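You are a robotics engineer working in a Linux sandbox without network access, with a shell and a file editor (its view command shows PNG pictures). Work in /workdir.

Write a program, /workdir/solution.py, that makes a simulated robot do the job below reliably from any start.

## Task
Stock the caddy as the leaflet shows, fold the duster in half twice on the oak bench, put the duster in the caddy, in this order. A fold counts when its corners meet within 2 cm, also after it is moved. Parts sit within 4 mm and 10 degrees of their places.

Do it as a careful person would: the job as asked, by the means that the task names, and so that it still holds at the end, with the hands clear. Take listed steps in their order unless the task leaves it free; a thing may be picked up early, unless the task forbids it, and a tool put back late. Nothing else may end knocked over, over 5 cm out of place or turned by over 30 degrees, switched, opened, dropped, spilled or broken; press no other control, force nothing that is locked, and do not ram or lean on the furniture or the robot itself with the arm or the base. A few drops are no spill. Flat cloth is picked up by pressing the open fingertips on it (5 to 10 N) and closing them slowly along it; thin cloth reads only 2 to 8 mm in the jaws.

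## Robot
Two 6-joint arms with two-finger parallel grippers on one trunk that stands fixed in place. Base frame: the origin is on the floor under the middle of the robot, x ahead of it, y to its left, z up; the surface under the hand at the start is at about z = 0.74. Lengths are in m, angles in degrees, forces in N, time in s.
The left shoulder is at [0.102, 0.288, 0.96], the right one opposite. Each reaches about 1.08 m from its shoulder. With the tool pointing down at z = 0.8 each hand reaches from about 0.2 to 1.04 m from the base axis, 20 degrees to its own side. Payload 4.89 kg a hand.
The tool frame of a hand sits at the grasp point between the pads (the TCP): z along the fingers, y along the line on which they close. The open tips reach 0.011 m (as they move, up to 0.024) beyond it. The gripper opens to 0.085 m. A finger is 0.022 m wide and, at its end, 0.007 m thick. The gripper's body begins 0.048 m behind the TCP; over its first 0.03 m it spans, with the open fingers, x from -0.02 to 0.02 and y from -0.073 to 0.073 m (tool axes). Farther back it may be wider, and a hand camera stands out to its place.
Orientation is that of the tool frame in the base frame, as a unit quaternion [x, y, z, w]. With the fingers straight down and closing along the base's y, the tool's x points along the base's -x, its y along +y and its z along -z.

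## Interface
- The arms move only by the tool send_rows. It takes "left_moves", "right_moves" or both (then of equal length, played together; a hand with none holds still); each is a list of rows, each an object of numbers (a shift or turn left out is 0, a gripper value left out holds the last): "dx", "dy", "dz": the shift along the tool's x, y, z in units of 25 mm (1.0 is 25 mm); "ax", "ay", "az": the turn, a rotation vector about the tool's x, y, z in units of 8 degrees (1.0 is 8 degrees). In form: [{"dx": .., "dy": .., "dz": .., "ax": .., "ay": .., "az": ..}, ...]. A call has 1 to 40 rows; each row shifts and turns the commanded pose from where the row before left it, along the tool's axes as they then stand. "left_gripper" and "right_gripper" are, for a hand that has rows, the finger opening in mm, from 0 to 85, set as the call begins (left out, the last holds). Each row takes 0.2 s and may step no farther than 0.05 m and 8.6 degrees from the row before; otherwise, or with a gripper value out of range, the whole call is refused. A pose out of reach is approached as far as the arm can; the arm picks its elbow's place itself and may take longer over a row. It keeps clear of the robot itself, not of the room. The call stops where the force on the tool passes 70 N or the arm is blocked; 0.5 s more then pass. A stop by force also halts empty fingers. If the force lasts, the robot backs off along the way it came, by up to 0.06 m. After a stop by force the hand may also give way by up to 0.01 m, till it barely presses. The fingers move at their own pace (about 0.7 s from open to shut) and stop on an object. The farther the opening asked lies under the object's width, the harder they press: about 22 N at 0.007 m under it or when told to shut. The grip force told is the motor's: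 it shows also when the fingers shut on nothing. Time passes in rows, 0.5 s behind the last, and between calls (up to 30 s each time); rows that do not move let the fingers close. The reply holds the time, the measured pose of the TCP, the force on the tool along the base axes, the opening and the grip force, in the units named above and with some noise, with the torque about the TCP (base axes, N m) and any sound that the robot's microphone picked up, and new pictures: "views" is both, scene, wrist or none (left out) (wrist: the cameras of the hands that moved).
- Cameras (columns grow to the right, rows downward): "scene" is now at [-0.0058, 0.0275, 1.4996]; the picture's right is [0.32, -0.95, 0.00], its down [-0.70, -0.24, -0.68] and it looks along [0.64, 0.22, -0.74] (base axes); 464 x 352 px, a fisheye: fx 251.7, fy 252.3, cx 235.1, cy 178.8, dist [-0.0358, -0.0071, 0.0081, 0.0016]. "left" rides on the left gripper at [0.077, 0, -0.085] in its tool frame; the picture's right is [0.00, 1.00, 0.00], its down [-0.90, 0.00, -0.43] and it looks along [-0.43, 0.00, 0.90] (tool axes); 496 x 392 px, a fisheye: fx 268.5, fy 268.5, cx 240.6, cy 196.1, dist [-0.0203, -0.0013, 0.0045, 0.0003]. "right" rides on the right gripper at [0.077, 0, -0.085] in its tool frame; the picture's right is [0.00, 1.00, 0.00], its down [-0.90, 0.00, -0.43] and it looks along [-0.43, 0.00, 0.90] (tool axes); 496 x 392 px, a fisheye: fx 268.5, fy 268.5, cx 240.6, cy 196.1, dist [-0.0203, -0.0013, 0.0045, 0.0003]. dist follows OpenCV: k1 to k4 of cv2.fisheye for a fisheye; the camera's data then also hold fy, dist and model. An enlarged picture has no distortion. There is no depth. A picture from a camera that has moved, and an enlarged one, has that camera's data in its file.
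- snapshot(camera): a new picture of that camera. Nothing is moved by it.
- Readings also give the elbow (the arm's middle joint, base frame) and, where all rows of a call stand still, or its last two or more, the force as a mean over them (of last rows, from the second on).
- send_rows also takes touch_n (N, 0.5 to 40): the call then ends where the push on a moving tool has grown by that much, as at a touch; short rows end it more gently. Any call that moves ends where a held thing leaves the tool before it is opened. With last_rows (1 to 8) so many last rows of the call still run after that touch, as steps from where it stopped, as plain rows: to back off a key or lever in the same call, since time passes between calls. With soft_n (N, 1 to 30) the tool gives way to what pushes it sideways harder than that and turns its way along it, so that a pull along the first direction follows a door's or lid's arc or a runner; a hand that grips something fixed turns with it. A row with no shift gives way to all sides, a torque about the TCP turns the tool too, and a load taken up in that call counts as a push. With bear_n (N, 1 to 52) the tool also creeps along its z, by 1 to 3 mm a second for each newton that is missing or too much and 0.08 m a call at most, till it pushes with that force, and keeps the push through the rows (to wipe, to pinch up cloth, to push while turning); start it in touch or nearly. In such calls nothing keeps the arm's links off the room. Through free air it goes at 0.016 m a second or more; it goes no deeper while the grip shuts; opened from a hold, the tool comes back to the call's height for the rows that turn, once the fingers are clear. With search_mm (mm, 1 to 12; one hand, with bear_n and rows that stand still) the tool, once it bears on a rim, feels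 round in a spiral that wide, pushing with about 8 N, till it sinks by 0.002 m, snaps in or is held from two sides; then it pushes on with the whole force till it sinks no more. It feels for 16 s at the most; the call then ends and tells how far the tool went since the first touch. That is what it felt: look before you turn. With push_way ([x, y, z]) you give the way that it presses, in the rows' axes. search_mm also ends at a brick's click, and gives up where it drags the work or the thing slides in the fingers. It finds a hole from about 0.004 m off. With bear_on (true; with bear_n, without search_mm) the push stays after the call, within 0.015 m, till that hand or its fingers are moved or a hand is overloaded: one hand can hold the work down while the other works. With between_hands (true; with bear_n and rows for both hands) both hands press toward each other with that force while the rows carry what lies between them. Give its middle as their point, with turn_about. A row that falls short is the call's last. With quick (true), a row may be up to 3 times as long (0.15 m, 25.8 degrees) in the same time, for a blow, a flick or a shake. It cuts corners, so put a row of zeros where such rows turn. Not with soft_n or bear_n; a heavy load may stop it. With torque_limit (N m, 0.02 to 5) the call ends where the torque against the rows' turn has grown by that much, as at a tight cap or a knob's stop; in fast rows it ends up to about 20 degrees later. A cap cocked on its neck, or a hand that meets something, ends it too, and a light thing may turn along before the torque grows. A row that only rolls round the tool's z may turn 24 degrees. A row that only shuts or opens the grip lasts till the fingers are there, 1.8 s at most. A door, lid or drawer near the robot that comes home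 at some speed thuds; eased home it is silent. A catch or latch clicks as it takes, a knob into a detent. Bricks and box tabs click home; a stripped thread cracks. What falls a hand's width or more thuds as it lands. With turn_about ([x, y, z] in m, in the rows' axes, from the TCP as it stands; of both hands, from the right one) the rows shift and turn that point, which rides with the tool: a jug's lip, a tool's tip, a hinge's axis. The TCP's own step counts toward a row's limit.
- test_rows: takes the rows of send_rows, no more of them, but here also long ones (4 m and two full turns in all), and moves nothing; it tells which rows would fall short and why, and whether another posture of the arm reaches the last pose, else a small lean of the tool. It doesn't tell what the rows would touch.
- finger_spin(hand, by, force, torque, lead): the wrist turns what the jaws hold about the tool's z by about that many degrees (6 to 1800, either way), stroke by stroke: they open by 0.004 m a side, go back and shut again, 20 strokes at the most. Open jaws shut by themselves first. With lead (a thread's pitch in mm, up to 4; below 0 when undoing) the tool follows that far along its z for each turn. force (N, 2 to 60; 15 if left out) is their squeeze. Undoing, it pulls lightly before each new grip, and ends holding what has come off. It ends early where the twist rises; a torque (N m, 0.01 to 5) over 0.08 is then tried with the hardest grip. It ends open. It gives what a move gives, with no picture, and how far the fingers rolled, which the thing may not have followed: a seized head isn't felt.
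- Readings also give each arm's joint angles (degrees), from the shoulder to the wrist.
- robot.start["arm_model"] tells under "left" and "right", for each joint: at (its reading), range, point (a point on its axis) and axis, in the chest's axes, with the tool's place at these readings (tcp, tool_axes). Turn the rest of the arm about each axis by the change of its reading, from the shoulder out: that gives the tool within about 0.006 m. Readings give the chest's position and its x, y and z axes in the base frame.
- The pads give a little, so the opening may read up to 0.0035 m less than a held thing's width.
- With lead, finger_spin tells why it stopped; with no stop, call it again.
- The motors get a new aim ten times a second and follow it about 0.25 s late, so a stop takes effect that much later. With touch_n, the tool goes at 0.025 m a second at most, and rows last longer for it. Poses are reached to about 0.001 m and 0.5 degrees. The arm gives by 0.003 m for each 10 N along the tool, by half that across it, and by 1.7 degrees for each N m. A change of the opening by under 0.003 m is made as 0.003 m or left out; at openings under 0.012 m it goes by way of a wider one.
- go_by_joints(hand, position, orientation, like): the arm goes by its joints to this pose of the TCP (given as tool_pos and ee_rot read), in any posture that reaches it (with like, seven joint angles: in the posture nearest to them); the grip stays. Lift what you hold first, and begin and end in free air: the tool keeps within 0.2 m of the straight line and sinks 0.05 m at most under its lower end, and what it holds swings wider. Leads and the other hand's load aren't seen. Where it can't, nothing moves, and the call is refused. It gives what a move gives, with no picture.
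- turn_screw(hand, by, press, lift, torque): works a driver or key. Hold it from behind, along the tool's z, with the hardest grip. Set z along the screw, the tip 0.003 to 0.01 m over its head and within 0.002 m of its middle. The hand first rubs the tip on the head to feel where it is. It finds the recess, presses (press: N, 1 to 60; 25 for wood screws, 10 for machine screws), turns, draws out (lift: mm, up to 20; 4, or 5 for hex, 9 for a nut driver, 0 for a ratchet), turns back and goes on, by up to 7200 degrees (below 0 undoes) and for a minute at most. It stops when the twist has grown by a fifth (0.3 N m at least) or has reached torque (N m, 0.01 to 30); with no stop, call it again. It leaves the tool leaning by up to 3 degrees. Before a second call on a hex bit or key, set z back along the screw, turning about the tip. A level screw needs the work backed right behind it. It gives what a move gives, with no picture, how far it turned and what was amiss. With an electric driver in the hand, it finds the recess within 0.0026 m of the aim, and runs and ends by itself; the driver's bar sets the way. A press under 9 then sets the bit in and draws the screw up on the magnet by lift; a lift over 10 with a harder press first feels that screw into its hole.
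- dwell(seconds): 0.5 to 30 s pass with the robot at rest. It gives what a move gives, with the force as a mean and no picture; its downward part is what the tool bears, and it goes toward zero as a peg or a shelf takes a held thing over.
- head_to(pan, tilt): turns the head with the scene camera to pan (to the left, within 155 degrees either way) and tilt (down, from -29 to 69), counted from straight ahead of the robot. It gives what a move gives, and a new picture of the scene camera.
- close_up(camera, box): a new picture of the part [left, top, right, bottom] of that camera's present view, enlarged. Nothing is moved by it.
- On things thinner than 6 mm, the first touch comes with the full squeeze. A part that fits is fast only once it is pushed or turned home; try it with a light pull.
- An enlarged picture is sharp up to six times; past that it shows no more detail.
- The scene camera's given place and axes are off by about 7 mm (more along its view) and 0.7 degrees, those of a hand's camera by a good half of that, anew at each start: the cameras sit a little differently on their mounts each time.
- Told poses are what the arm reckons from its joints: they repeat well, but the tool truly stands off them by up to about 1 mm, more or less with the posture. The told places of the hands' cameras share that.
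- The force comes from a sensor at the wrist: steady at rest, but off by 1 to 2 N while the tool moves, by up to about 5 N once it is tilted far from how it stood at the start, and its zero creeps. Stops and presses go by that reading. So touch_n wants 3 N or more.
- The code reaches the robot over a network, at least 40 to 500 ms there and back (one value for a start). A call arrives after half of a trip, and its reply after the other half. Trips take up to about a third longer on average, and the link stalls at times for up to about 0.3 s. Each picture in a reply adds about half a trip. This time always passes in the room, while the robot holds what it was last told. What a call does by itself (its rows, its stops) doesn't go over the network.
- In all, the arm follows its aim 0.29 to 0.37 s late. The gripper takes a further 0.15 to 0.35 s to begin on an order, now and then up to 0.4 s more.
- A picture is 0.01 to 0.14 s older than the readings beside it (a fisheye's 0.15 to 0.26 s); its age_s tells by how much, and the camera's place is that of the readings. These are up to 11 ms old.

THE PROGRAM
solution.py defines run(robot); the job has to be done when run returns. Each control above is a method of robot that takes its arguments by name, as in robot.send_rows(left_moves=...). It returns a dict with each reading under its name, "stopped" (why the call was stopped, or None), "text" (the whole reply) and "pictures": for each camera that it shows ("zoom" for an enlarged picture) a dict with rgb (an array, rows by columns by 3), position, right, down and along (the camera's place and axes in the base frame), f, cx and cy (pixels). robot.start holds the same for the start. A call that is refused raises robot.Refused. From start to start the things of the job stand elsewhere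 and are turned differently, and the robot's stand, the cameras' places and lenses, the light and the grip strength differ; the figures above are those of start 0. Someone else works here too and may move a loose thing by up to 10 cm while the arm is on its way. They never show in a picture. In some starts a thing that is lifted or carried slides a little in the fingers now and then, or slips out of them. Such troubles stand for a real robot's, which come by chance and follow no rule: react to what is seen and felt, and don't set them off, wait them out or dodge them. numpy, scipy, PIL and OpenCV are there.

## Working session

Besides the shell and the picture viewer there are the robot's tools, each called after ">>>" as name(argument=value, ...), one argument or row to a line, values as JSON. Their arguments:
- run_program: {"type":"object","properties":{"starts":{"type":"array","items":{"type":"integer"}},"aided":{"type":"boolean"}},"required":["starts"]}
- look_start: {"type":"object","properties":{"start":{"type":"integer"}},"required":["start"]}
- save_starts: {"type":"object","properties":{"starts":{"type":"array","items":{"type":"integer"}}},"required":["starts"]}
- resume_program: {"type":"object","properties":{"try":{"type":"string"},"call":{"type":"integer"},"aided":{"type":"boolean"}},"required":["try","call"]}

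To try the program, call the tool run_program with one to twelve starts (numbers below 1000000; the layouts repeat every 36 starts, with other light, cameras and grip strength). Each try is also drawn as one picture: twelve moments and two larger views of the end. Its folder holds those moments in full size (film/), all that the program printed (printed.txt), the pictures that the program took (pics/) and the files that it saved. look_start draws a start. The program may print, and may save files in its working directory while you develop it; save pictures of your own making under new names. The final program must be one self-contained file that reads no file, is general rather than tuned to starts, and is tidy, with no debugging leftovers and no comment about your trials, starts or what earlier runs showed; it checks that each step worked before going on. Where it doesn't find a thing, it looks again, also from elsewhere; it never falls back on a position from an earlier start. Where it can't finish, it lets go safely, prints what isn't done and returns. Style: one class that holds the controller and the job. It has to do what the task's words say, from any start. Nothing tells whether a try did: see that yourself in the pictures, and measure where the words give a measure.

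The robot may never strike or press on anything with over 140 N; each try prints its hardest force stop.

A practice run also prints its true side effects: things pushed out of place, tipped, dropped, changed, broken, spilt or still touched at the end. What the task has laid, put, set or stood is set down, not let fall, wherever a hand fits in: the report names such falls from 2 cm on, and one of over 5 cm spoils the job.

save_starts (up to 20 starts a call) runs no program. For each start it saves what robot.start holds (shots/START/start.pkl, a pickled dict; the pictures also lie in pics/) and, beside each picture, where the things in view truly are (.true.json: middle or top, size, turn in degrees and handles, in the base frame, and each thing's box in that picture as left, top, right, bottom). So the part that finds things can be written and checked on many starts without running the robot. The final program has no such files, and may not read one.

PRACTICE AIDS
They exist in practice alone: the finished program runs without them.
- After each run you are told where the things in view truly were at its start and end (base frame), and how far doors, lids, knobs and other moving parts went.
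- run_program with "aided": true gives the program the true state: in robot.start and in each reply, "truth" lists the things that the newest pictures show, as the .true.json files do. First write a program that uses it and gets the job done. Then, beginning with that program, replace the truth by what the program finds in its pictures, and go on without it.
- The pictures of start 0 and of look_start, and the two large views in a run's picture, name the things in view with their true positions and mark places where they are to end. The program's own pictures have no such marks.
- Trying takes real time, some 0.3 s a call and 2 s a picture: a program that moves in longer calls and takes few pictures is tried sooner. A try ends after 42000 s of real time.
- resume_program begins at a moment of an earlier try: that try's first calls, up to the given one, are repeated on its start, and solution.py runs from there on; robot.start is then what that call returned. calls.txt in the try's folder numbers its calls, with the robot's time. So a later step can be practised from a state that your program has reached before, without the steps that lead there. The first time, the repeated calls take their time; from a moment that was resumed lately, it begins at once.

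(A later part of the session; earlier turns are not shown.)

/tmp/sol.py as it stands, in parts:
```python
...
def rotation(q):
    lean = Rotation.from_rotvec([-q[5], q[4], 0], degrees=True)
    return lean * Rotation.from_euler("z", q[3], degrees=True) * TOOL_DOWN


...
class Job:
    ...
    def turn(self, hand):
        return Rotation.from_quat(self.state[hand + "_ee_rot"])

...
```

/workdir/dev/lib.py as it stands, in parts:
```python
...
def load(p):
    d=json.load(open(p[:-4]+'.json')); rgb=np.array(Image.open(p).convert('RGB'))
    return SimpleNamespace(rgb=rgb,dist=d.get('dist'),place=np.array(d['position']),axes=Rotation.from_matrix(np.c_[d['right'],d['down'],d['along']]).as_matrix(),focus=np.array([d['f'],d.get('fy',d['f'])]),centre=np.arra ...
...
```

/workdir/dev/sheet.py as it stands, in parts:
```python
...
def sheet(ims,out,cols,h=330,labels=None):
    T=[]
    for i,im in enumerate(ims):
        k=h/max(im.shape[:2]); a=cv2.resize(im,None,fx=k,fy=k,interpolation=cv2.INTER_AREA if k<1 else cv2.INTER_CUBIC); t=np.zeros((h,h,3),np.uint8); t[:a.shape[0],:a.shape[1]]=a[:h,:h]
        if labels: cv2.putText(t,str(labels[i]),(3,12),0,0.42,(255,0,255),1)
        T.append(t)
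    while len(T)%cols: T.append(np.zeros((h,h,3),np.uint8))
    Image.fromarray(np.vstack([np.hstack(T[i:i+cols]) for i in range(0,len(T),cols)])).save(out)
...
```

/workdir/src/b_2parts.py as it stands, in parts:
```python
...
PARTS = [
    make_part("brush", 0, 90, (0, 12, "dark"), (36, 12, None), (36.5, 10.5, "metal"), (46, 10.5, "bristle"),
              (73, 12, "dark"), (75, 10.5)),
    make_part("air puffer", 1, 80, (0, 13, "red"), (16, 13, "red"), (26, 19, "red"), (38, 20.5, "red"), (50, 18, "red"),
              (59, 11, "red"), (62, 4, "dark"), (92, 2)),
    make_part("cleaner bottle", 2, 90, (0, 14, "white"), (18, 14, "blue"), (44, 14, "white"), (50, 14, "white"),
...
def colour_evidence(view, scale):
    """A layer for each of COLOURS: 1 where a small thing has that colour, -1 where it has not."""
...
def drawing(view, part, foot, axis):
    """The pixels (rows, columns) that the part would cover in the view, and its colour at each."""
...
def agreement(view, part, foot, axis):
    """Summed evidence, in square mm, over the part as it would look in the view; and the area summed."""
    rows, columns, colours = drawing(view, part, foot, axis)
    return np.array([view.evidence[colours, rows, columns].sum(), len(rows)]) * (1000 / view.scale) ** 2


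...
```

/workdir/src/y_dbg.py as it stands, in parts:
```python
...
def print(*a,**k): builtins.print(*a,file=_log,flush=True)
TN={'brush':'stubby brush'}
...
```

>>> run_program(
  starts=[116,117,122,124,140,142,154,168,171,172,173,174],
  aided=true,
)

```text
start 116: the program ran to its end; ended at 740 s after 458 calls; force stops 0; side effects: none; picture: runs/027_start116/film.png
truly, at the start (base frame, m): stubby brush middle [0.528, 0.537, 0.786], turned 50.0 degrees; air puffer middle [0.572, 0.336, 0.761], turned 5.0 degrees; cleaner bottle middle [0.675, 0.351, 0.754], turned 4.0 degrees; swab tube middle [0.49, 0.469, 0.783], turned 165.0 degrees; duster middle [0.618, 0.153, 0.762], its own corners [[0.561, 0.091, 0.752], [0.531, 0.193, 0.741], [0.643, 0.113, 0.79], [0.689, 0.073, 0.741]], 19% lying open; oak bench top [0.678, 0.13, 0.74], turned -90.0 degrees; caddy top [0.521, -0.175, 0.746], turned -90.0 degrees; cleaning job board middle [0.548, 0.465, 0.744], turned -90.0 degrees; caddy middle [0.548, -0.175, 0.755], turned -90.0 degrees; leaflet middle [0.802, 0.177, 0.873], turned -93.0 degrees
truly, at the end (base frame, m): stubby brush middle [0.658, -0.096, 0.791], turned 18.0 degrees; air puffer middle [0.663, -0.149, 0.8], turned 87.0 degrees; cleaner bottle middle [0.668, -0.202, 0.79], turned -132.0 degrees; swab tube middle [0.674, -0.249, 0.788], turned 143.0 degrees; duster middle [0.618, 0.153, 0.762], its own corners [[0.561, 0.091, 0.752], [0.531, 0.193, 0.741], [0.643, 0.113, 0.79], [0.689, 0.073, 0.741]], 19% lying open; caddy top [0.537, -0.185, 0.746], turned -84.0 degrees; cleaning job board middle [0.548, 0.465, 0.744], turned -90.0 degrees; caddy middle [0.564, -0.183, 0.755], turned -84.0 degrees

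start 117: the program ran to its end; ended at 469 s after 260 calls; force stops 0; side effects: none; picture: runs/027_start117/film.png
truly, at the start (base frame, m): stubby brush middle [0.659, 0.195, 0.752], turned 180.0 degrees; air puffer middle [0.654, 0.305, 0.795], turned 57.0 degrees; cleaner bottle middle [0.558, 0.201, 0.754], turned 2.0 degrees; swab tube middle [0.433, 0.262, 0.783], turned 98.0 degrees; duster middle [0.592, 0.032, 0.761], its own corners [[0.512, -0.005, 0.741], [0.499, 0.084, 0.741], [0.596, 0.001, 0.781], [0.633, -0.048, 0.741]], 21% lying open; oak bench top [0.678, -0.02, 0.74], turned -90.0 degrees; caddy top [0.521, -0.325, 0.746], turned -90.0 degrees; cleaning job board middle [0.548, 0.315, 0.744], turned -90.0 degrees; caddy middle [0.548, -0.325, 0.755], turned -90.0 degrees; leaflet middle [0.844, 0.063, 0.873], turned -93.0 degrees
truly, at the end (base frame, m): stubby brush middle [0.479, -0.08, 0.777], turned -128.0 degrees; air puffer middle [0.654, 0.305, 0.795], turned 57.0 degrees; cleaner bottle middle [0.558, 0.201, 0.754], turned 2.0 degrees; swab tube middle [0.433, 0.262, 0.783], turned 98.0 degrees; duster middle [0.592, 0.032, 0.761], its own corners [[0.512, -0.005, 0.741], [0.499, 0.084, 0.741], [0.596, 0.001, 0.781], [0.633, -0.048, 0.741]], 21% lying open; oak bench top [0.678, -0.02, 0.74], turned -90.0 degrees; caddy top [0.521, -0.325, 0.746], turned -90.0 degrees; caddy middle [0.548, -0.325, 0.755], turned -90.0 degrees; cleaning job board middle [0.548, 0.315, 0.744], turned -90.0 degrees; leaflet middle [0.844, 0.063, 0.873], turned -93.0 degrees

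start 122: the program ran to its end; ended at 675 s after 333 calls; force stops 0; side effects: care spirit is still touched; picture: runs/027_start122/film.png
truly, at the start (base frame, m): stubby brush middle [0.528, 0.395, 0.786], turned -60.0 degrees; air puffer middle [0.636, 0.39, 0.795], turned 160.0 degrees; cleaner bottle middle [0.815, 0.394, 0.754], turned 90.0 degrees; swab tube middle [0.555, 0.347, 0.783], turned -6.0 degrees; duster middle [0.695, 0.109, 0.759], its own corners [[0.634, 0.093, 0.741], [0.598, 0.156, 0.741], [0.695, 0.086, 0.774], [0.718, 0.04, 0.741]], 20% lying open; oak bench top [0.778, 0.08, 0.74], turned -90.0 degrees; caddy top [0.621, -0.225, 0.746], turned -90.0 degrees; caddy middle [0.648, -0.225, 0.755], turned -90.0 degrees; cleaning job board middle [0.648, 0.415, 0.744], turned -90.0 degrees; leaflet middle [0.923, 0.061, 0.873], turned -86.0 degrees
truly, at the end (base frame, m): stubby brush middle [0.751, -0.15, 0.791], turned -25.0 degrees; air puffer middle [0.751, -0.202, 0.8], turned 144.0 degrees; cleaner bottle middle [0.931, -0.34, 1.031], turned -101.0 degrees; swab tube middle [0.531, 0.349, 0.783], turned -6.0 degrees; duster middle [0.695, 0.109, 0.759], its own corners [[0.634, 0.093, 0.741], [0.598, 0.156, 0.741], [0.695, 0.086, 0.774], [0.718, 0.04, 0.741]], 20% lying open; oak bench top [0.778, 0.08, 0.74], turned -90.0 degrees; caddy top [0.621, -0.225, 0.746], turned -90.0 degrees; cleaning job board middle [0.624, 0.416, 0.744], turned -91.0 degrees; caddy middle [0.648, -0.225, 0.755], turned -90.0 degrees
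truly, parts that move: door lever turns from 0 (shut) to 40 (open) degrees: -0 at the start, -0 to -0 on the way, -0 at the end

start 124: the program ran to its end; ended at 1737 s after 1047 calls; force stops 0; side effects: none; picture: runs/027_start124/film.png
truly, at the start (base frame, m): stubby brush middle [0.658, 0.366, 0.786], turned -165.0 degrees; air puffer middle [0.795, 0.353, 0.761], turned -57.0 degrees; cleaner bottle middle [0.63, 0.204, 0.754], turned -180.0 degrees; swab tube middle [0.59, 0.306, 0.783], turned -77.0 degrees; duster middle [0.626, 0.029, 0.762], its own corners [[0.571, -0.007, 0.741], [0.544, 0.078, 0.743], [0.606, 0.006, 0.792], [0.704, -0.039, 0.744]], 20% lying open; oak bench top [0.728, -0.02, 0.74], turned -90.0 degrees; caddy top [0.571, -0.325, 0.746], turned -90.0 degrees; cleaning job board middle [0.598, 0.315, 0.744], turned -90.0 degrees; caddy middle [0.598, -0.325, 0.755], turned -90.0 degrees; leaflet middle [0.894, -0.029, 0.873], turned -84.0 degrees
truly, at the end (base frame, m): stubby brush middle [0.694, -0.201, 0.791], turned -168.0 degrees; air puffer middle [0.673, -0.147, 0.761], turned 105.0 degrees; cleaner bottle middle [0.63, 0.204, 0.754], turned -180.0 degrees; swab tube middle [0.59, 0.306, 0.783], turned -77.0 degrees; duster middle [0.626, 0.029, 0.762], its own corners [[0.571, -0.007, 0.741], [0.544, 0.078, 0.743], [0.606, 0.006, 0.792], [0.704, -0.039, 0.744]], 20% lying open; oak bench top [0.728, -0.02, 0.74], turned -90.0 degrees; caddy top [0.584, -0.302, 0.746], turned -78.0 degrees; caddy middle [0.61, -0.297, 0.755], turned -78.0 degrees; leaflet middle [0.894, -0.029, 0.873], turned -84.0 degrees; cleaning job board middle [0.598, 0.315, 0.744], turned -90.0 degrees
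truly, parts that move: door lever turns from 0 (shut) to 40 (open) degrees: -0 at the start, -0 to -0 on the way, -0 at the end

start 140: the program ran to its end; ended at 579 s after 369 calls; force stops 0; side effects: none; picture: runs/027_start140/film.png
truly, at the start (base frame, m): stubby brush middle [0.759, 0.378, 0.752], turned -108.0 degrees; air puffer middle [0.475, 0.509, 0.795], turned -154.0 degrees; cleaner bottle middle [0.507, 0.423, 0.785], turned -124.0 degrees; swab tube middle [0.581, 0.51, 0.783], turned -35.0 degrees; duster middle [0.645, 0.172, 0.759], its own corners [[0.595, 0.13, 0.741], [0.547, 0.207, 0.742], [0.634, 0.152, 0.78], [0.736, 0.114, 0.748]], 20% lying open; oak bench top [0.728, 0.13, 0.74], turned -90.0 degrees; caddy top [0.571, -0.175, 0.746], turned -90.0 degrees; cleaning job board middle [0.598, 0.465, 0.744], turned -90.0 degrees; caddy middle [0.598, -0.175, 0.755], turned -90.0 degrees
truly, at the end (base frame, m): stubby brush middle [0.701, -0.098, 0.791], turned -80.0 degrees; air puffer middle [0.7, -0.15, 0.8], turned 165.0 degrees; cleaner bottle middle [0.701, -0.204, 0.79], turned -125.0 degrees; swab tube middle [0.701, -0.252, 0.788], turned -174.0 degrees; duster middle [0.645, 0.172, 0.759], its own corners [[0.595, 0.13, 0.741], [0.547, 0.207, 0.742], [0.634, 0.152, 0.78], [0.736, 0.114, 0.748]], 20% lying open; oak bench top [0.728, 0.13, 0.74], turned -90.0 degrees; caddy top [0.572, -0.175, 0.746], turned -90.0 degrees; cleaning job board middle [0.598, 0.465, 0.744], turned -90.0 degrees; caddy middle [0.599, -0.175, 0.755], turned -90.0 degrees
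truly, parts that move: door lever turns from 0 (shut) to 40 (open) degrees: -0 at the start, -0 to -0 on the way, -0 at the end

start 142: the program ran to its end; ended at 2571 s after 1617 calls; force stops 0; side effects: none; picture: runs/027_start142/film.png
truly, at the start (base frame, m): stubby brush middle [0.665, 0.318, 0.786], turned 171.0 degrees; air puffer middle [0.471, 0.326, 0.761], turned -81.0 degrees; cleaner bottle middle [0.748, 0.296, 0.785], turned -105.0 degrees; swab tube middle [0.616, 0.304, 0.783], turned -176.0 degrees; duster middle [0.676, -0.06, 0.76], its own corners [[0.623, -0.116, 0.741], [0.58, -0.017, 0.741], [0.688, -0.099, 0.795], [0.734, -0.141, 0.741]], 20% lying open; oak bench top [0.778, -0.07, 0.74], turned -90.0 degrees; caddy top [0.621, -0.375, 0.746], turned -90.0 degrees; cleaning job board middle [0.648, 0.265, 0.744], turned -90.0 degrees; caddy middle [0.648, -0.375, 0.755], turned -90.0 degrees
truly, at the end (base frame, m): stubby brush middle [0.628, 0.079, 0.752], turned -54.0 degrees; air puffer middle [0.471, 0.326, 0.761], turned -81.0 degrees; cleaner bottle middle [0.748, 0.296, 0.785], turned -105.0 degrees; swab tube middle [0.616, 0.304, 0.783], turned -176.0 degrees; duster middle [0.676, -0.06, 0.761], its own corners [[0.623, -0.116, 0.741], [0.58, -0.017, 0.741], [0.688, -0.099, 0.795], [0.734, -0.141, 0.741]], 20% lying open; oak bench top [0.778, -0.07, 0.74], turned -90.0 degrees; caddy top [0.621, -0.375, 0.746], turned -90.0 degrees; caddy middle [0.648, -0.375, 0.755], turned -90.0 degrees

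start 154: the program ran to its end; ended at 1610 s after 982 calls; force stops 0; side effects: none; picture: runs/027_start154/film.png
truly, at the start (base frame, m): stubby brush middle [0.641, 0.329, 0.786], turned 164.0 degrees; air puffer middle [0.499, 0.374, 0.795], turned -80.0 degrees; cleaner bottle middle [0.718, 0.204, 0.754], turned -176.0 degrees; swab tube middle [0.591, 0.322, 0.783], turned 78.0 degrees; duster middle [0.707, 0.038, 0.759], its own corners [[0.647, 0.012, 0.741], [0.61, 0.086, 0.741], [0.733, -0.01, 0.77], [0.723, -0.045, 0.746]], 20% lying open; oak bench top [0.728, -0.02, 0.74], turned -90.0 degrees; caddy top [0.571, -0.325, 0.746], turned -90.0 degrees; cleaning job board middle [0.598, 0.315, 0.744], turned -90.0 degrees; caddy middle [0.598, -0.325, 0.755], turned -90.0 degrees; leaflet middle [0.905, -0.042, 0.873], turned -95.0 degrees
truly, at the end (base frame, m): stubby brush middle [0.7, -0.252, 0.791], turned 36.0 degrees; air puffer middle [0.701, -0.303, 0.8], turned 40.0 degrees; cleaner bottle middle [0.7, -0.358, 0.79], turned -48.0 degrees; swab tube middle [0.699, -0.405, 0.788], turned -36.0 degrees; duster middle [0.707, 0.038, 0.759], its own corners [[0.609, -0.008, 0.741], [0.61, 0.086, 0.741], [0.733, -0.01, 0.77], [0.723, -0.045, 0.746]], 20% lying open; oak bench top [0.728, -0.02, 0.74], turned -90.0 degrees; caddy top [0.571, -0.326, 0.746], turned -90.0 degrees; caddy middle [0.598, -0.327, 0.755], turned -90.0 degrees; cleaning job board middle [0.598, 0.315, 0.744], turned -90.0 degrees

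start 168: the program ran to its end; ended at 1132 s after 679 calls; force stops 0; side effects: none; picture: runs/027_start168/film.png
truly, at the start (base frame, m): stubby brush middle [0.498, 0.35, 0.786], turned -149.0 degrees; air puffer middle [0.622, 0.478, 0.795], turned 73.0 degrees; cleaner bottle middle [0.463, 0.451, 0.785], turned 104.0 degrees; swab tube middle [0.419, 0.306, 0.749], turned 174.0 degrees; duster middle [0.534, 0.086, 0.762], its own corners [[0.478, 0.055, 0.741], [0.43, 0.119, 0.742], [0.558, 0.047, 0.795], [0.578, -0.001, 0.741]], 21% lying open; oak bench top [0.678, 0.08, 0.74], turned -90.0 degrees; caddy top [0.521, -0.225, 0.746], turned -90.0 degrees; cleaning job board middle [0.548, 0.415, 0.744], turned -90.0 degrees; caddy middle [0.548, -0.225, 0.755], turned -90.0 degrees; leaflet middle [0.836, 0.104, 0.873], turned -86.0 degrees
truly, at the end (base frame, m): stubby brush middle [0.489, 0.213, 0.777], turned 43.0 degrees; air puffer middle [0.622, 0.478, 0.795], turned 73.0 degrees; cleaner bottle middle [0.463, 0.451, 0.785], turned 104.0 degrees; swab tube middle [0.419, 0.306, 0.749], turned 174.0 degrees; duster middle [0.534, 0.086, 0.762], its own corners [[0.478, 0.055, 0.741], [0.43, 0.119, 0.742], [0.557, 0.046, 0.794], [0.578, -0.001, 0.741]], 21% lying open; oak bench top [0.678, 0.08, 0.74], turned -90.0 degrees; caddy top [0.521, -0.225, 0.746], turned -90.0 degrees; cleaning job board middle [0.548, 0.415, 0.744], turned -90.0 degrees; leaflet middle [0.836, 0.104, 0.873], turned -86.0 degrees
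solution.py:1205: RuntimeWarning: divide by zero encountered in scalar divide
  print('INHAND',s.cur.name[:5],'ang',round(hold.angle),'d',mm(seat['foot']-hold.foot),round(seat['angle']-hold.angle),f'best {best/area:.2f} gain {(best-steady)/area:.2f}',o,'w',s.nv)
solution.py:1205: RuntimeWarning: invalid value encountered in scalar divide
  print('INHAND',s.cur.name[:5],'ang',round(hold.angle),'d',mm(seat['foot']-hold.foot),round(seat['angle']-hold.angle),f'best {best/area:.2f} gain {(best-steady)/area:.2f}',o,'w',s.nv)

start 171: the program ran to its end; ended at 1189 s after 757 calls; force stops 0; side effects: none; picture: runs/027_start171/film.png
truly, at the start (base frame, m): stubby brush middle [0.504, 0.293, 0.752], turned -81.0 degrees; air puffer middle [0.66, 0.433, 0.795], turned -175.0 degrees; cleaner bottle middle [0.551, 0.423, 0.785], turned -169.0 degrees; swab tube middle [0.648, 0.38, 0.783], turned -95.0 degrees; duster middle [0.694, 0.062, 0.76], its own corners [[0.633, 0.027, 0.741], [0.594, 0.104, 0.741], [0.71, 0.025, 0.783], [0.744, -0.017, 0.741]], 21% lying open; oak bench top [0.778, 0.03, 0.74], turned -90.0 degrees; caddy top [0.621, -0.275, 0.746], turned -90.0 degrees; cleaning job board middle [0.673, 0.364, 0.744], turned -90.0 degrees; caddy middle [0.648, -0.275, 0.755], turned -90.0 degrees
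truly, at the end (base frame, m): stubby brush middle [0.75, -0.2, 0.791], turned -168.0 degrees; air puffer middle [0.58, -0.048, 0.786], turned 42.0 degrees; cleaner bottle middle [0.551, 0.423, 0.785], turned -169.0 degrees; swab tube middle [0.648, 0.38, 0.783], turned -95.0 degrees; duster middle [0.694, 0.062, 0.76], its own corners [[0.633, 0.027, 0.741], [0.594, 0.104, 0.741], [0.71, 0.025, 0.783], [0.744, -0.017, 0.741]], 21% lying open; oak bench top [0.778, 0.03, 0.74], turned -90.0 degrees; caddy top [0.621, -0.275, 0.746], turned -90.0 degrees; caddy middle [0.648, -0.275, 0.755], turned -90.0 degrees; cleaning job board middle [0.673, 0.364, 0.744], turned -90.0 degrees

start 172: the program ran to its end; ended at 818 s after 510 calls; force stops 0; side effects: none; picture: runs/027_start172/film.png
truly, at the start (base frame, m): stubby brush middle [0.746, 0.36, 0.786], turned 17.0 degrees; air puffer middle [0.711, 0.418, 0.795], turned -136.0 degrees; cleaner bottle middle [0.681, 0.345, 0.785], turned -47.0 degrees; swab tube middle [0.624, 0.305, 0.749], turned -1.0 degrees; duster middle [0.762, 0.114, 0.763], its own corners [[0.724, 0.079, 0.741], [0.682, 0.161, 0.741], [0.757, 0.072, 0.782], [0.803, 0.04, 0.741]], 17% lying open; oak bench top [0.778, 0.08, 0.74], turned -90.0 degrees; caddy top [0.621, -0.225, 0.746], turned -90.0 degrees; caddy middle [0.648, -0.225, 0.755], turned -90.0 degrees; leaflet middle [0.902, 0.083, 0.873], turned -87.0 degrees; cleaning job board middle [0.638, 0.414, 0.744], turned -90.0 degrees
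truly, at the end (base frame, m): stubby brush middle [0.747, -0.15, 0.791], turned 41.0 degrees; air puffer middle [0.747, -0.203, 0.8], turned -127.0 degrees; cleaner bottle middle [0.747, -0.255, 0.79], turned -180.0 degrees; swab tube middle [0.747, -0.304, 0.788], turned -96.0 degrees; duster middle [0.762, 0.114, 0.763], its own corners [[0.724, 0.079, 0.741], [0.682, 0.161, 0.741], [0.757, 0.072, 0.782], [0.803, 0.04, 0.741]], 17% lying open; oak bench top [0.778, 0.08, 0.74], turned -90.0 degrees; caddy top [0.618, -0.226, 0.746], turned -90.0 degrees; caddy middle [0.645, -0.226, 0.755], turned -90.0 degrees; cleaning job board middle [0.638, 0.414, 0.744], turned -90.0 degrees

start 173: the program ran to its end; ended at 1905 s after 1239 calls; force stops 0; side effects: none; picture: runs/027_start173/film.png
truly, at the start (base frame, m): stubby brush middle [0.583, 0.379, 0.786], turned 156.0 degrees; air puffer middle [0.782, 0.244, 0.761], turned -90.0 degrees; cleaner bottle middle [0.602, 0.266, 0.785], turned 20.0 degrees; swab tube middle [0.551, 0.253, 0.783], turned 69.0 degrees; duster middle [0.705, 0.012, 0.762], its own corners [[0.653, -0.025, 0.741], [0.609, 0.062, 0.741], [0.708, -0.027, 0.787], [0.738, -0.062, 0.742]], 20% lying open; oak bench top [0.728, -0.02, 0.74], turned -90.0 degrees; caddy top [0.571, -0.325, 0.746], turned -90.0 degrees; caddy middle [0.598, -0.325, 0.755], turned -90.0 degrees; cleaning job board middle [0.598, 0.315, 0.744], turned -90.0 degrees; leaflet middle [0.866, -0.022, 0.873], turned -91.0 degrees
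truly, at the end (base frame, m): stubby brush middle [0.7, -0.25, 0.791], turned 134.0 degrees; air puffer middle [0.515, 0.003, 0.786], turned -59.0 degrees; cleaner bottle middle [0.602, 0.266, 0.785], turned 20.0 degrees; swab tube middle [0.551, 0.253, 0.783], turned 69.0 degrees; duster middle [0.702, 0.01, 0.76], its own corners [[0.657, -0.025, 0.741], [0.607, 0.078, 0.741], [0.706, -0.029, 0.783], [0.739, -0.063, 0.741]], 24% lying open; oak bench top [0.728, -0.02, 0.74], turned -90.0 degrees; caddy top [0.571, -0.325, 0.746], turned -90.0 degrees; caddy middle [0.598, -0.325, 0.755], turned -90.0 degrees; cleaning job board middle [0.598, 0.315, 0.744], turned -90.0 degrees
truly, parts that move: door lever turns from 0 (shut) to 40 (open) degrees: -0 at the start, -0 to -0 on the way, -0 at the end

start 174: the program ran to its end; ended at 2915 s after 1598 calls; force stops 0; side effects: none; picture: runs/027_start174/film.png
truly, at the start (base frame, m): stubby brush middle [0.428, 0.379, 0.786], turned -46.0 degrees; air puffer middle [0.624, 0.477, 0.795], turned 162.0 degrees; cleaner bottle middle [0.554, 0.369, 0.785], turned 150.0 degrees; swab tube middle [0.449, 0.488, 0.783], turned -84.0 degrees; duster middle [0.586, 0.073, 0.765], its own corners [[0.539, 0.035, 0.741], [0.49, 0.108, 0.743], [0.593, 0.055, 0.799], [0.655, -0.02, 0.747]], 20% lying open; oak bench top [0.678, 0.08, 0.74], turned -90.0 degrees; caddy top [0.521, -0.225, 0.746], turned -90.0 degrees; cleaning job board middle [0.548, 0.415, 0.744], turned -90.0 degrees; caddy middle [0.548, -0.225, 0.755], turned -90.0 degrees; leaflet middle [0.852, 0.146, 0.873], turned -90.0 degrees
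truly, at the end (base frame, m): stubby brush middle [0.462, 0.038, 0.752], turned 167.0 degrees; air puffer middle [0.624, 0.477, 0.795], turned 162.0 degrees; cleaner bottle middle [0.554, 0.369, 0.785], turned 150.0 degrees; swab tube middle [0.449, 0.488, 0.783], turned -84.0 degrees; duster middle [0.586, 0.073, 0.765], its own corners [[0.539, 0.035, 0.741], [0.49, 0.108, 0.743], [0.593, 0.055, 0.799], [0.655, -0.02, 0.747]], 20% lying open; oak bench top [0.678, 0.08, 0.74], turned -90.0 degrees; caddy top [0.521, -0.225, 0.746], turned -90.0 degrees; cleaning job board middle [0.548, 0.415, 0.744], turned -90.0 degrees; caddy middle [0.548, -0.225, 0.755], turned -90.0 degrees
```

```bash
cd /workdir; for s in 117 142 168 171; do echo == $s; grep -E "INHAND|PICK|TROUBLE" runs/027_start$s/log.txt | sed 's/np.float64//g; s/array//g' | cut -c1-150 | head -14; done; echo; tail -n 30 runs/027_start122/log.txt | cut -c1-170
```

```text
== 117
PICK brush ('right', 90, 0.0235, ([  0.659,   0.194,   0.768, -88.865,   0.08 ,   0.082])) t 88 real 97 c 38 w 16
INHAND brush ang 90 d [-2.6, 0.0, 5.4] -8 best 1.05 gain 0.07 truemid-exp [-1.3, -0.5, -0.6] tilt 90 w 17
INHAND brush ang 90 d [0.0, 0.0, 0.0] 0 best 0.97 gain 0.00 truemid-exp [-1.2, -0.4, -0.4] tilt 89 w 18
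INHAND brush ang 90 d [0.0, 0.0, 0.0] 0 best 0.87 gain 0.00 truemid-exp [-1.1, 0.2, 0.2] tilt 90 w 19
INHAND brush ang 90 d [-2.6, 0.0, 5.4] -8 best 0.91 gain 0.06 truemid-exp [-0.9, 0.3, -0.5] tilt 89 w 20
INHAND brush ang 90 d [-24.0, 0.2, 48.0] -24 best -0.24 gain 0.18 truemid-exp [-0.4, 0.1, 0.2] tilt 89 w 21
INHAND brush ang 66 d [0.0, 0.0, 0.0] 0 best 1.46 gain 0.00 truemid-exp [20.2, -0.3, -32.7] tilt 94 w 22
INHAND brush ang 66 d [0.0, 0.0, 0.0] 0 best 1.34 gain 0.00 truemid-exp [20.2, -0.4, -33.1] tilt 101 w 23
INHAND brush ang 66 d [0.0, 0.0, 0.0] 0 best 1.16 gain 0.00 truemid-exp [20.0, -0.2, -33.0] tilt 108 w 24
INHAND brush ang 66 d [0.0, 0.0, 0.0] 0 best 1.07 gain 0.00 truemid-exp [19.7, 0.0, -33.5] tilt 113 w 25
PICK brush ('right', 40, 0.0216, ([   0.479,   -0.08 ,    0.767, -114.864,  -20.807,  -45.433])) t 142 real 156 c 70 w 28
INHAND brush ang 40 d [-2.3, -0.0, 3.3] 0 best 0.92 gain 0.00 truemid-exp [0.4, 0.1, 0.3] tilt 74 w 29
INHAND brush ang 40 d [-1.0, -0.0, 3.9] 0 best 0.85 gain 0.00 truemid-exp [0.5, 0.1, -0.2] tilt 55 w 30
INHAND brush ang 40 d [-36.1, -0.0, 39.8] -24 best -0.18 gain 0.15 truemid-exp [0.2, -0.2, 0.5] tilt 35 w 31
== 142
PICK brush ('left', 0, 0.0235, ([ 0.665,  0.318,  0.798,  1.948, -0.229, -0.004])) t 76 real 92 c 37 w 16
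INHAND brush ang 0 d [0.0, -0.0, 4.0] 0 best 0.34 gain 0.00 truemid-exp [-0.4, 0.8, -1.6] tilt 0 w 17
INHAND brush ang 0 d [-7.0, 0.0, -0.5] -8 best 0.84 gain 0.01 truemid-exp [-0.0, 0.1, -1.6] tilt 0 w 18
INHAND brush ang 0 d [-7.0, 0.0, -0.5] -8 best 0.83 gain 0.02 truemid-exp [-0.4, 0.4, -1.6] tilt 0 w 19
INHAND brush ang 0 d [-7.0, 0.0, -0.5] -8 best 0.86 gain 0.04 truemid-exp [-0.2, 0.5, -1.4] tilt 1 w 20
INHAND brush ang 0 d [-7.0, 0.0, -0.5] -8 best 0.87 gain 0.04 truemid-exp [-0.1, 1.0, -1.9] tilt 0 w 21
INHAND brush ang 0 d [-7.0, 0.0, -0.5] -8 best 0.87 gain 0.01 truemid-exp [-0.3, 0.9, -1.4] tilt 0 w 22
INHAND brush ang 0 d [-7.0, 0.0, -0.5] -8 best 0.82 gain 0.00 truemid-exp [-0.3, 0.8, -1.9] tilt 0 w 23
PICK brush ('right', 0, 0.024, ([ 0.58 ,  0.053,  0.787, 29.907, -0.332, -0.089])) t 117 real 137 c 65 w 26
INHAND brush ang 0 d [0.0, 0.0, 0.0] 0 best 0.76 gain 0.00 truemid-exp [0.4, -0.7, -4.1] tilt 0 w 27
INHAND brush ang 0 d [0.0, 0.0, 0.0] 0 best 0.75 gain 0.00 truemid-exp [0.5, 0.3, -3.8] tilt 0 w 28
INHAND brush ang 0 d [0.0, 0.0, 0.0] 0 best 0.73 gain 0.00 truemid-exp [0.9, -0.4, -3.4] tilt 0 w 29
INHAND brush ang 0 d [0.0, 0.0, 0.0] 0 best 0.78 gain 0.00 truemid-exp [0.5, 0.2, -3.6] tilt 0 w 30
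INHAND brush ang 0 d [0.0, 0.0, 0.0] 0 best 0.74 gain 0.00 truemid-exp [0.7, -0.3, -3.6] tilt 0 w 31
== 168
PICK brush ('left', 0, 0.0237, ([ 0.501,  0.352,  0.797,  3.093,  0.121, -0.226])) t 77 real 83 c 37 w 16
INHAND brush ang 0 d [0.0, 0.0, 0.0] 0 best 0.78 gain 0.00 truemid-exp [2.2, 0.8, -3.8] tilt 1 w 17
INHAND brush ang 0 d [0.0, 0.0, 0.0] 0 best 0.77 gain 0.00 truemid-exp [2.8, 0.7, -2.9] tilt 1 w 18
INHAND brush ang 0 d [0.0, 0.0, 0.0] 0 best 0.79 gain 0.00 truemid-exp [3.3, 0.4, -3.3] tilt 1 w 19
INHAND brush ang 0 d [0.0, 0.0, 0.0] 0 best 0.80 gain 0.00 truemid-exp [2.8, 0.5, -3.4] tilt 1 w 20
PICK brush ('right', 0, 0.0239, ([ 0.489,  0.215,  0.785, 43.901,  0.106,  0.043])) t 115 real 125 c 59 w 23
INHAND brush ang 0 d [0.0, 0.0, 0.0] 0 best 0.75 gain 0.00 truemid-exp [1.1, 0.3, -2.7] tilt 0 w 24
INHAND brush ang 0 d [0.0, 0.0, 0.0] 0 best 0.69 gain 0.00 truemid-exp [1.1, -0.3, -2.8] tilt 0 w 25
INHAND brush ang 0 d [0.0, 0.0, 0.0] 0 best 0.73 gain 0.00 truemid-exp [1.3, -0.0, -2.7] tilt 0 w 26
INHAND brush ang 0 d [0.0, 0.0, 0.0] 0 best 0.79 gain 0.00 truemid-exp [1.1, 0.2, -2.6] tilt 0 w 27
INHAND brush ang 0 d [-44.5, 0.0, 23.2] -32 best -0.20 gain 0.19 truemid-exp [1.8, -0.6, -2.2] tilt 0 w 28
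INHAND brush ang -32 d [14.4, -0.2, 41.3] 8 best 0.60 gain 0.88 truemid-exp [26.0, 0.2, -31.7] tilt 1 w 29
INHAND brush ang -24 d [-16.9, 0.0, 2.6] -8 best 0.18 gain 0.10 truemid-exp [15.9, -0.2, -70.3] tilt 3 w 30
INHAND brush ang -32 d [-0.4, -0.0, 4.0] 0 best 5.92 gain 0.00 truemid-exp [28.0, -0.1, -75.6] tilt 6 w 31
== 171
PICK brush ('right', -90, 0.0237, ([ 0.503,  0.293,  0.768,  7.567, -0.358,  0.206])) t 88 real 98 c 40 w 16
INHAND brush ang -90 d [-2.9, -0.0, 2.2] -8 best 0.92 gain 0.02 truemid-exp [1.8, 0.1, 0.5] tilt 90 w 17
INHAND brush ang -90 d [-7.2, 0.0, 3.7] -16 best 0.93 gain 0.08 truemid-exp [1.7, 0.1, 0.4] tilt 90 w 18
INHAND brush ang -90 d [-7.3, 0.1, 3.7] -16 best 0.87 gain 0.06 truemid-exp [1.3, 0.1, -0.1] tilt 89 w 19
INHAND brush ang -90 d [-3.0, -0.0, 2.2] -8 best 0.81 gain 0.04 truemid-exp [1.9, -0.2, -0.3] tilt 89 w 20
INHAND brush ang -90 d [-3.0, 0.0, 2.2] -8 best 0.81 gain 0.01 truemid-exp [0.8, 0.2, 0.3] tilt 89 w 21
INHAND brush ang -90 d [-3.0, -0.0, 2.2] -8 best 0.78 gain 0.02 truemid-exp [1.7, -0.1, 0.6] tilt 89 w 22
INHAND brush ang -90 d [-3.1, 0.0, 2.2] -8 best 0.74 gain 0.03 truemid-exp [1.5, 0.1, -0.0] tilt 89 w 23
INHAND brush ang -90 d [-3.1, -0.1, 2.2] -8 best 0.73 gain 0.04 truemid-exp [1.6, -0.2, 0.1] tilt 89 w 24
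INHAND brush ang -90 d [-7.6, -0.0, 3.6] -16 best 0.77 gain 0.06 truemid-exp [1.3, 0.5, -0.3] tilt 88 w 25
INHAND brush ang -90 d [-7.6, -0.0, 3.7] -16 best 0.80 gain 0.06 truemid-exp [0.9, -0.3, 0.7] tilt 88 w 26
PICK brush ('right', 40, 0.0216, ([   0.573,   -0.067,    0.768, -114.97 ,  -21.089,  -45.304])) t 139 real 159 c 73 w 29
INHAND brush ang 40 d [-2.3, 0.0, 3.3] 0 best 0.95 gain 0.00 truemid-exp [0.4, -0.1, -0.6] tilt 75 w 30
INHAND brush ang 40 d [0.0, 0.0, 0.0] 0 best 0.85 gain 0.00 truemid-exp [0.5, 0.8, -0.8] tilt 55 w 31

   truth: cleaner bottle [0.525, -0.122, 1.12] tilt 21 yaw -103.0 c 308
   truth: cleaner bottle [0.526, -0.375, 1.12] tilt 21 yaw -100.0 c 310
  LOC cleaner bottle c [818.8, -260.2, 780.5] tilt 90 hd 28 q [0.65 0.61] tot 1545 ERR [292.8, 114.8, -339.5] truetilt 21 0.3s
SCAN right [ 0.8223 -0.2583] 0.08 t 624 real 658 c 311 w 122
   truth: cleaner bottle [0.802, -0.162, 1.042] tilt 21 yaw -102.0 c 312
   truth: cleaner bottle [0.802, -0.354, 1.039] tilt 21 yaw -101.0 c 314
  LOC cleaner bottle c [920.9, -256.5, 786.5] tilt 90 hd 2 q [0.87 0.81] tot 1476 ERR [118.9, 97.5, -252.5] truetilt 21 0.5s
SCAN right [ 0.9249 -0.2564] 0.08 t 633 real 668 c 315 w 124
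   truth: cleaner bottle [0.85, -0.161, 1.037] tilt 21 yaw -103.0 c 316
SHORT c 316 {'right': [-0.055, -0.0, -0.002]}
   truth: cleaner bottle [0.905, -0.352, 1.036] tilt 21 yaw -101.0 c 318
  LOC cleaner bottle c [1014.3, -241.4, 792.5] tilt 90 hd 152 q [0.51 0.19] tot 603 ERR [109.3, 110.6, -243.5] truetilt 21 0.6s
SCAN right [ 0.7472 -0.2482] 0.22 t 643 real 680 c 319 w 126
   truth: cleaner bottle [0.707, -0.124, 1.114] tilt 21 yaw -103.0 c 320
   truth: cleaner bottle [0.707, -0.373, 1.114] tilt 21 yaw -101.0 c 322
  LOC cleaner bottle c [944.7, -244.8, 823.4] tilt 90 hd -4 q [0.72 0.7 ] tot 2111 ERR [237.7, 128.2, -290.6] truetilt 21 0.4s
SCAN right [ 0.9487 -0.2451] 0.08 t 652 real 690 c 323 w 128
   truth: cleaner bottle [0.842, -0.151, 1.036] tilt 21 yaw -103.0 c 324
SHORT c 324 {'right': [-0.086, -0.0, 0.0]}
   truth: cleaner bottle [0.929, -0.34, 1.035] tilt 20 yaw -101.0 c 326
  LOC cleaner bottle c [1045.3, -245.5, 784.2] tilt 90 hd -2 q [0.89 0.68] tot 1541 ERR [116.3, 94.5, -249.8] truetilt 20 0.5s
SCAN right [ 1.0493 -0.2456] 0.08 t 662 real 702 c 327 w 130
   truth: cleaner bottle [0.847, -0.153, 1.033] tilt 20 yaw -103.0 c 328
SHORT c 328 {'right': [-0.184, -0.001, -0.001]}
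   truth: cleaner bottle [0.931, -0.34, 1.031] tilt 19 yaw -101.0 c 330
SHORT c 330 {'right': [-0.1, 0.0, -0.0]}
  LOC cleaner bottle c [1043.4, -251.9, 796.1] tilt 90 hd 5 q [0.66 0.25] tot 1820 ERR [112.4, 88.1, -234.9] truetilt 19 1.0s
TEST right hand would fall short: row 2, 3, 4, 5, 6 (row 2: joint 3 at its end (1 is at the shoulder); short by 0.11 m and 10.0 degrees
TEST right hand would fall short: row 2, 3, 4, 5, 6, 7, 8, 9 (row 2: joint 3 at its end (1 is at the shoulder); short by 0.025 m and 18
TROUBLE the cleaner bottle is out of reach
```

```bash
cd /workdir; cat > dev/t4.py <<'EOF'
exec(open('/workdir/dev/t3.py').read().split("if __name__")[0])
def one(r,n):
    d=pickle.load(open(f'/workdir/runs/{r}/w{n:03d}.pkl','rb')); v=SimpleNamespace(**d['view']); v.rgb=cv2.imdecode(v.rgb,1); d['view']=v; d['file']=f'{r}/{n}'; return d
EOF
python - <<'EOF'
exec(open('/workdir/dev/t4.py').read())
W=[one('027_start117',n) for n in (20,21,30,31)]+[one('027_start168',n) for n in (27,28)]+[one('027_start142',n) for n in (17,18)]
sheet([w['view'].rgb for w in W],'/tmp/a.png',4,330,[w['file'][9:] for w in W])
EOF
grep -nE "INHAND|PICK|STOP|RELEASE|TOUCH|HOLE" runs/027_start122/log.txt | sed 's/np.float64//g; s/array//g' | cut -c1-150 | tail -n 12
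```

```text
162:INHAND clean ang -90 d [-0.0, 0.0, 4.0] 0 best 0.99 gain 0.00 truemid-exp [-0.9, -0.1, 5.3] tilt 88 w 88
164:INHAND clean ang -90 d [-20.6, -0.2, 7.0] -32 best -0.53 gain 0.11 truemid-exp [-0.6, 0.1, 5.0] tilt 88 w 89
166:INHAND clean ang -122 d [-0.9, 0.0, 3.9] 0 best 2.09 gain 0.00 truemid-exp [25.5, -0.3, -21.1] tilt 76 w 90
168:INHAND clean ang -122 d [-3.5, -0.0, 7.2] 0 best 2.14 gain 0.03 truemid-exp [25.4, 0.8, -20.4] tilt 63 w 91
170:INHAND clean ang -122 d [-4.3, 0.0, 6.7] 0 best 1.63 gain 0.03 truemid-exp [26.0, 0.1, -20.6] tilt 56 w 92
172:RELEASE left [ 0.5788  0.0124  0.7903 99.7308 -5.6468 32.4266] [-1.5, 0.4, -0.3] 0.0272 t 453 real 465 c 238 w 92
176:PICK cleaner bottle ('right', 40, 0.0275, ([  0.583,  -0.01 ,   0.767, -79.708,   9.122, -49.067])) t 487 real 490 c 250 w 95
178:INHAND clean ang 40 d [-2.0, -0.0, 3.4] 0 best 0.93 gain 0.00 truemid-exp [1.2, 0.5, 0.9] tilt 71 w 96
180:INHAND clean ang 40 d [0.0, 0.0, 0.0] 0 best 0.73 gain 0.00 truemid-exp [0.8, -0.4, 1.6] tilt 45 w 97
182:STOP c 256 stopped in row 9 (right hand): the held thing left the tool; the commanded pose is now the measured one
184:STOP c 257 stopped in row 3 (right hand): the held thing left the tool; the commanded pose is now the measured one
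186:INHAND clean ang 40 d [-0.2, -0.1, 34.3] -8 best 0.44 gain 0.74 truemid-exp [9.3, -0.4, 17.5] tilt 0 w 98
```

View /tmp/a.png

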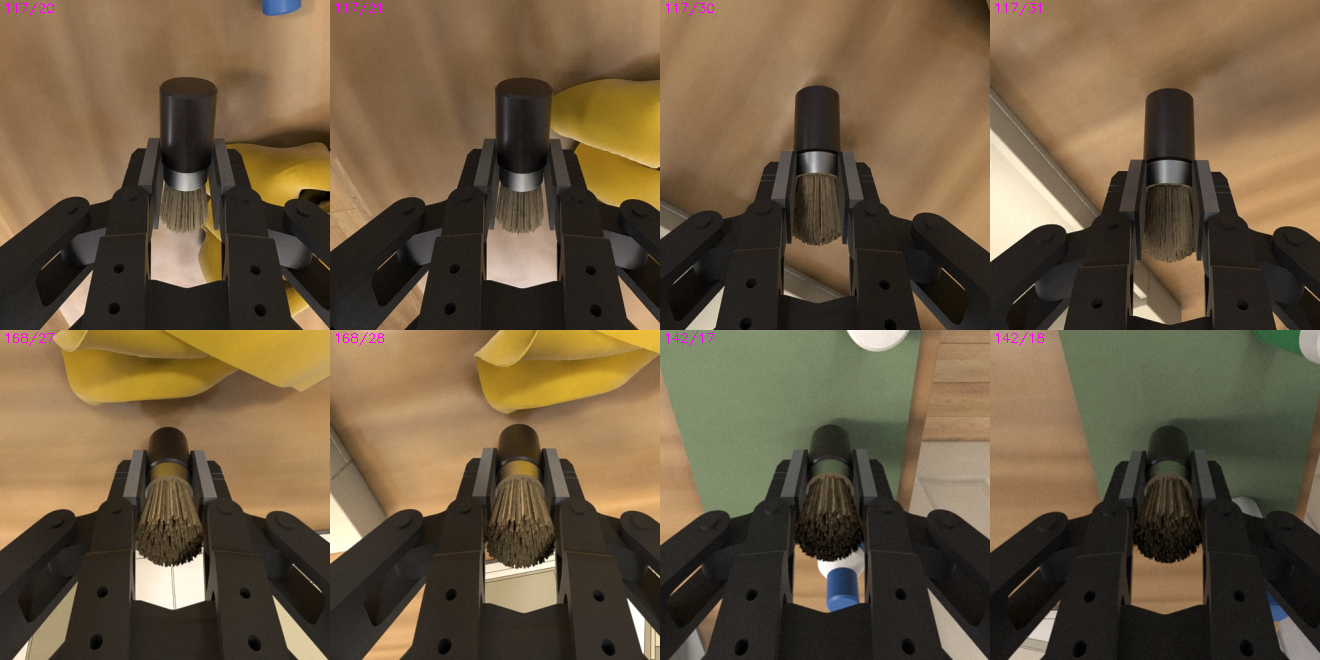

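```bash
cd /workdir; cat > /tmp/t5.py <<'EOF'
exec(open('/workdir/dev/t4.py').read())
from itertools import product
w=one('027_start117',21); s=job(w); part=m.PARTS[w['part']]
for p in m.PARTS:
    t=w['truth'][TN.get(p.name,p.name)]; v=w['view']
    print(p.name,'depth',round((np.array(t['centre'])-v.place)@v.axes[:,2],3), len(m.drawing(v,p,np.array(t['centre'])-0.04*m.UP,m.UP)[0]))
R=[]
for r in sorted(glob.glob('/workdir/runs/027_*')):
    r=r.split('/')[-1]; n=0
    for f in sorted(glob.glob(f'/workdir/runs/{r}/w*.pkl'))[:170]:
        w=one(r,int(f[-7:-4]))
        if 'has_slid' not in w['by']: continue
        hold=w['hold']; part=m.PARTS[w['part']]
        if min(abs(abs(hold.angle)-a) for a in (0,40,80,90))>0.5 or abs(hold.foot@np.cross(hold.axis,[0,1,0]))>0.026: continue
        place=w['pose'][:3]; turn=m.rotation(w['pose']); t=w['truth'][TN.get(part.name,part.name)]
        off=turn.inv().apply(np.array(t['centre'])-place)-hold.foot-hold.axis*part.heights[-1]/2
        dt=t['tilt']-np.degrees(np.arccos(turn.apply(hold.axis)[2]))
        if np.linalg.norm(off)<0.006 and abs(dt)<4 and (n:=n+1)%3: continue
        v=w['view']; v.evidence=m.colour_evidence(v,v.scale); S=[]
        for slide,swing in product(np.arange(0,0.04,0.004),range(-32,33,8)):
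            spin=m.Rotation.from_euler('y',swing,degrees=True)
            foot,axis=spin.apply(hold.foot+turn.inv().apply(-slide*m.UP)),spin.apply(hold.axis)
            total,area=m.agreement(v,part,place+turn.apply(foot),turn.apply(axis)); S.append((total,area,slide,swing,*(foot+axis*part.heights[-1]/2-hold.foot-hold.axis*part.heights[-1]/2)))
        R.append(dict(f=w['file'],part=part.hole,ang=round(hold.angle),off=off,dt=dt,S=np.array(S)))
pickle.dump(R,open('/tmp/inhand.pkl','wb')); print(len(R))
EOF
time python /tmp/t5.py; python - <<'EOF'
import pickle,numpy as np
R=pickle.load(open('/tmp/inhand.pkl','rb'))
G={}
for r in R:
    S=r['S']; b=S[S[:,0].argmax()]; st=S[(S[:,2]<0.006)&(S[:,3]==0)]; st=st[st[:,0].argmax()]
    r['gain']=(b[0]-st[0])/st[1]; r['q']=st[0]/st[1]; r['b']=b
    same=np.linalg.norm(r['off'])<0.0065 and abs(r['dt'])<5
    if same: G.setdefault((r['part'],r['ang']),[]).append((r['gain'],r['q']))
    else: print(r['f'][9:],r['part'],r['ang'],'off',(r['off']*1000).round(),'dt',round(r['dt']),'q %.2f gain %.2f bq %.2f'%(r['q'],r['gain'],b[0]/b[1]),'est',(b[4:]*1000).round(),b[3]) if len(G)>=0 and np.linalg.norm(r['off'])<0.03 else None
for k in sorted(G):
    a=np.array(G[k]); print(k,len(a),'gain max %.2f p90 %.2f  q min %.2f med %.2f'%(a[:,0].max(),np.percentile(a[:,0],90),a[:,1].min(),np.median(a[:,1])))
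EOF
```

```text
brush depth 0.133 14438
air puffer depth 0.001 246016
cleaner bottle depth 0.095 0
swab tube depth 0.057 0
276
116/46 1 40 off [  9.   0. -12.] dt 0 q 0.90 gain 0.00 bq 0.90 est [0. 0. 0.] 0.0
116/47 1 40 off [  9.  -0. -13.] dt -1 q 0.89 gain 0.00 bq 0.89 est [0. 0. 0.] 0.0
116/48 1 40 off [  9.  -0. -12.] dt -1 q 0.88 gain 0.00 bq 0.88 est [0. 0. 0.] 0.0/tmp/t5.py:17: RuntimeWarning: invalid value encountered in arccos
  dt=t['tilt']-np.degrees(np.arccos(turn.apply(hold.axis)[2]))

real	0m36.286s
user	0m29.558s
sys	0m3.110s
Traceback (most recent call last):
  File "<stdin>", line 9, in <module>
ValueError: cannot convert float NaN to integer
```

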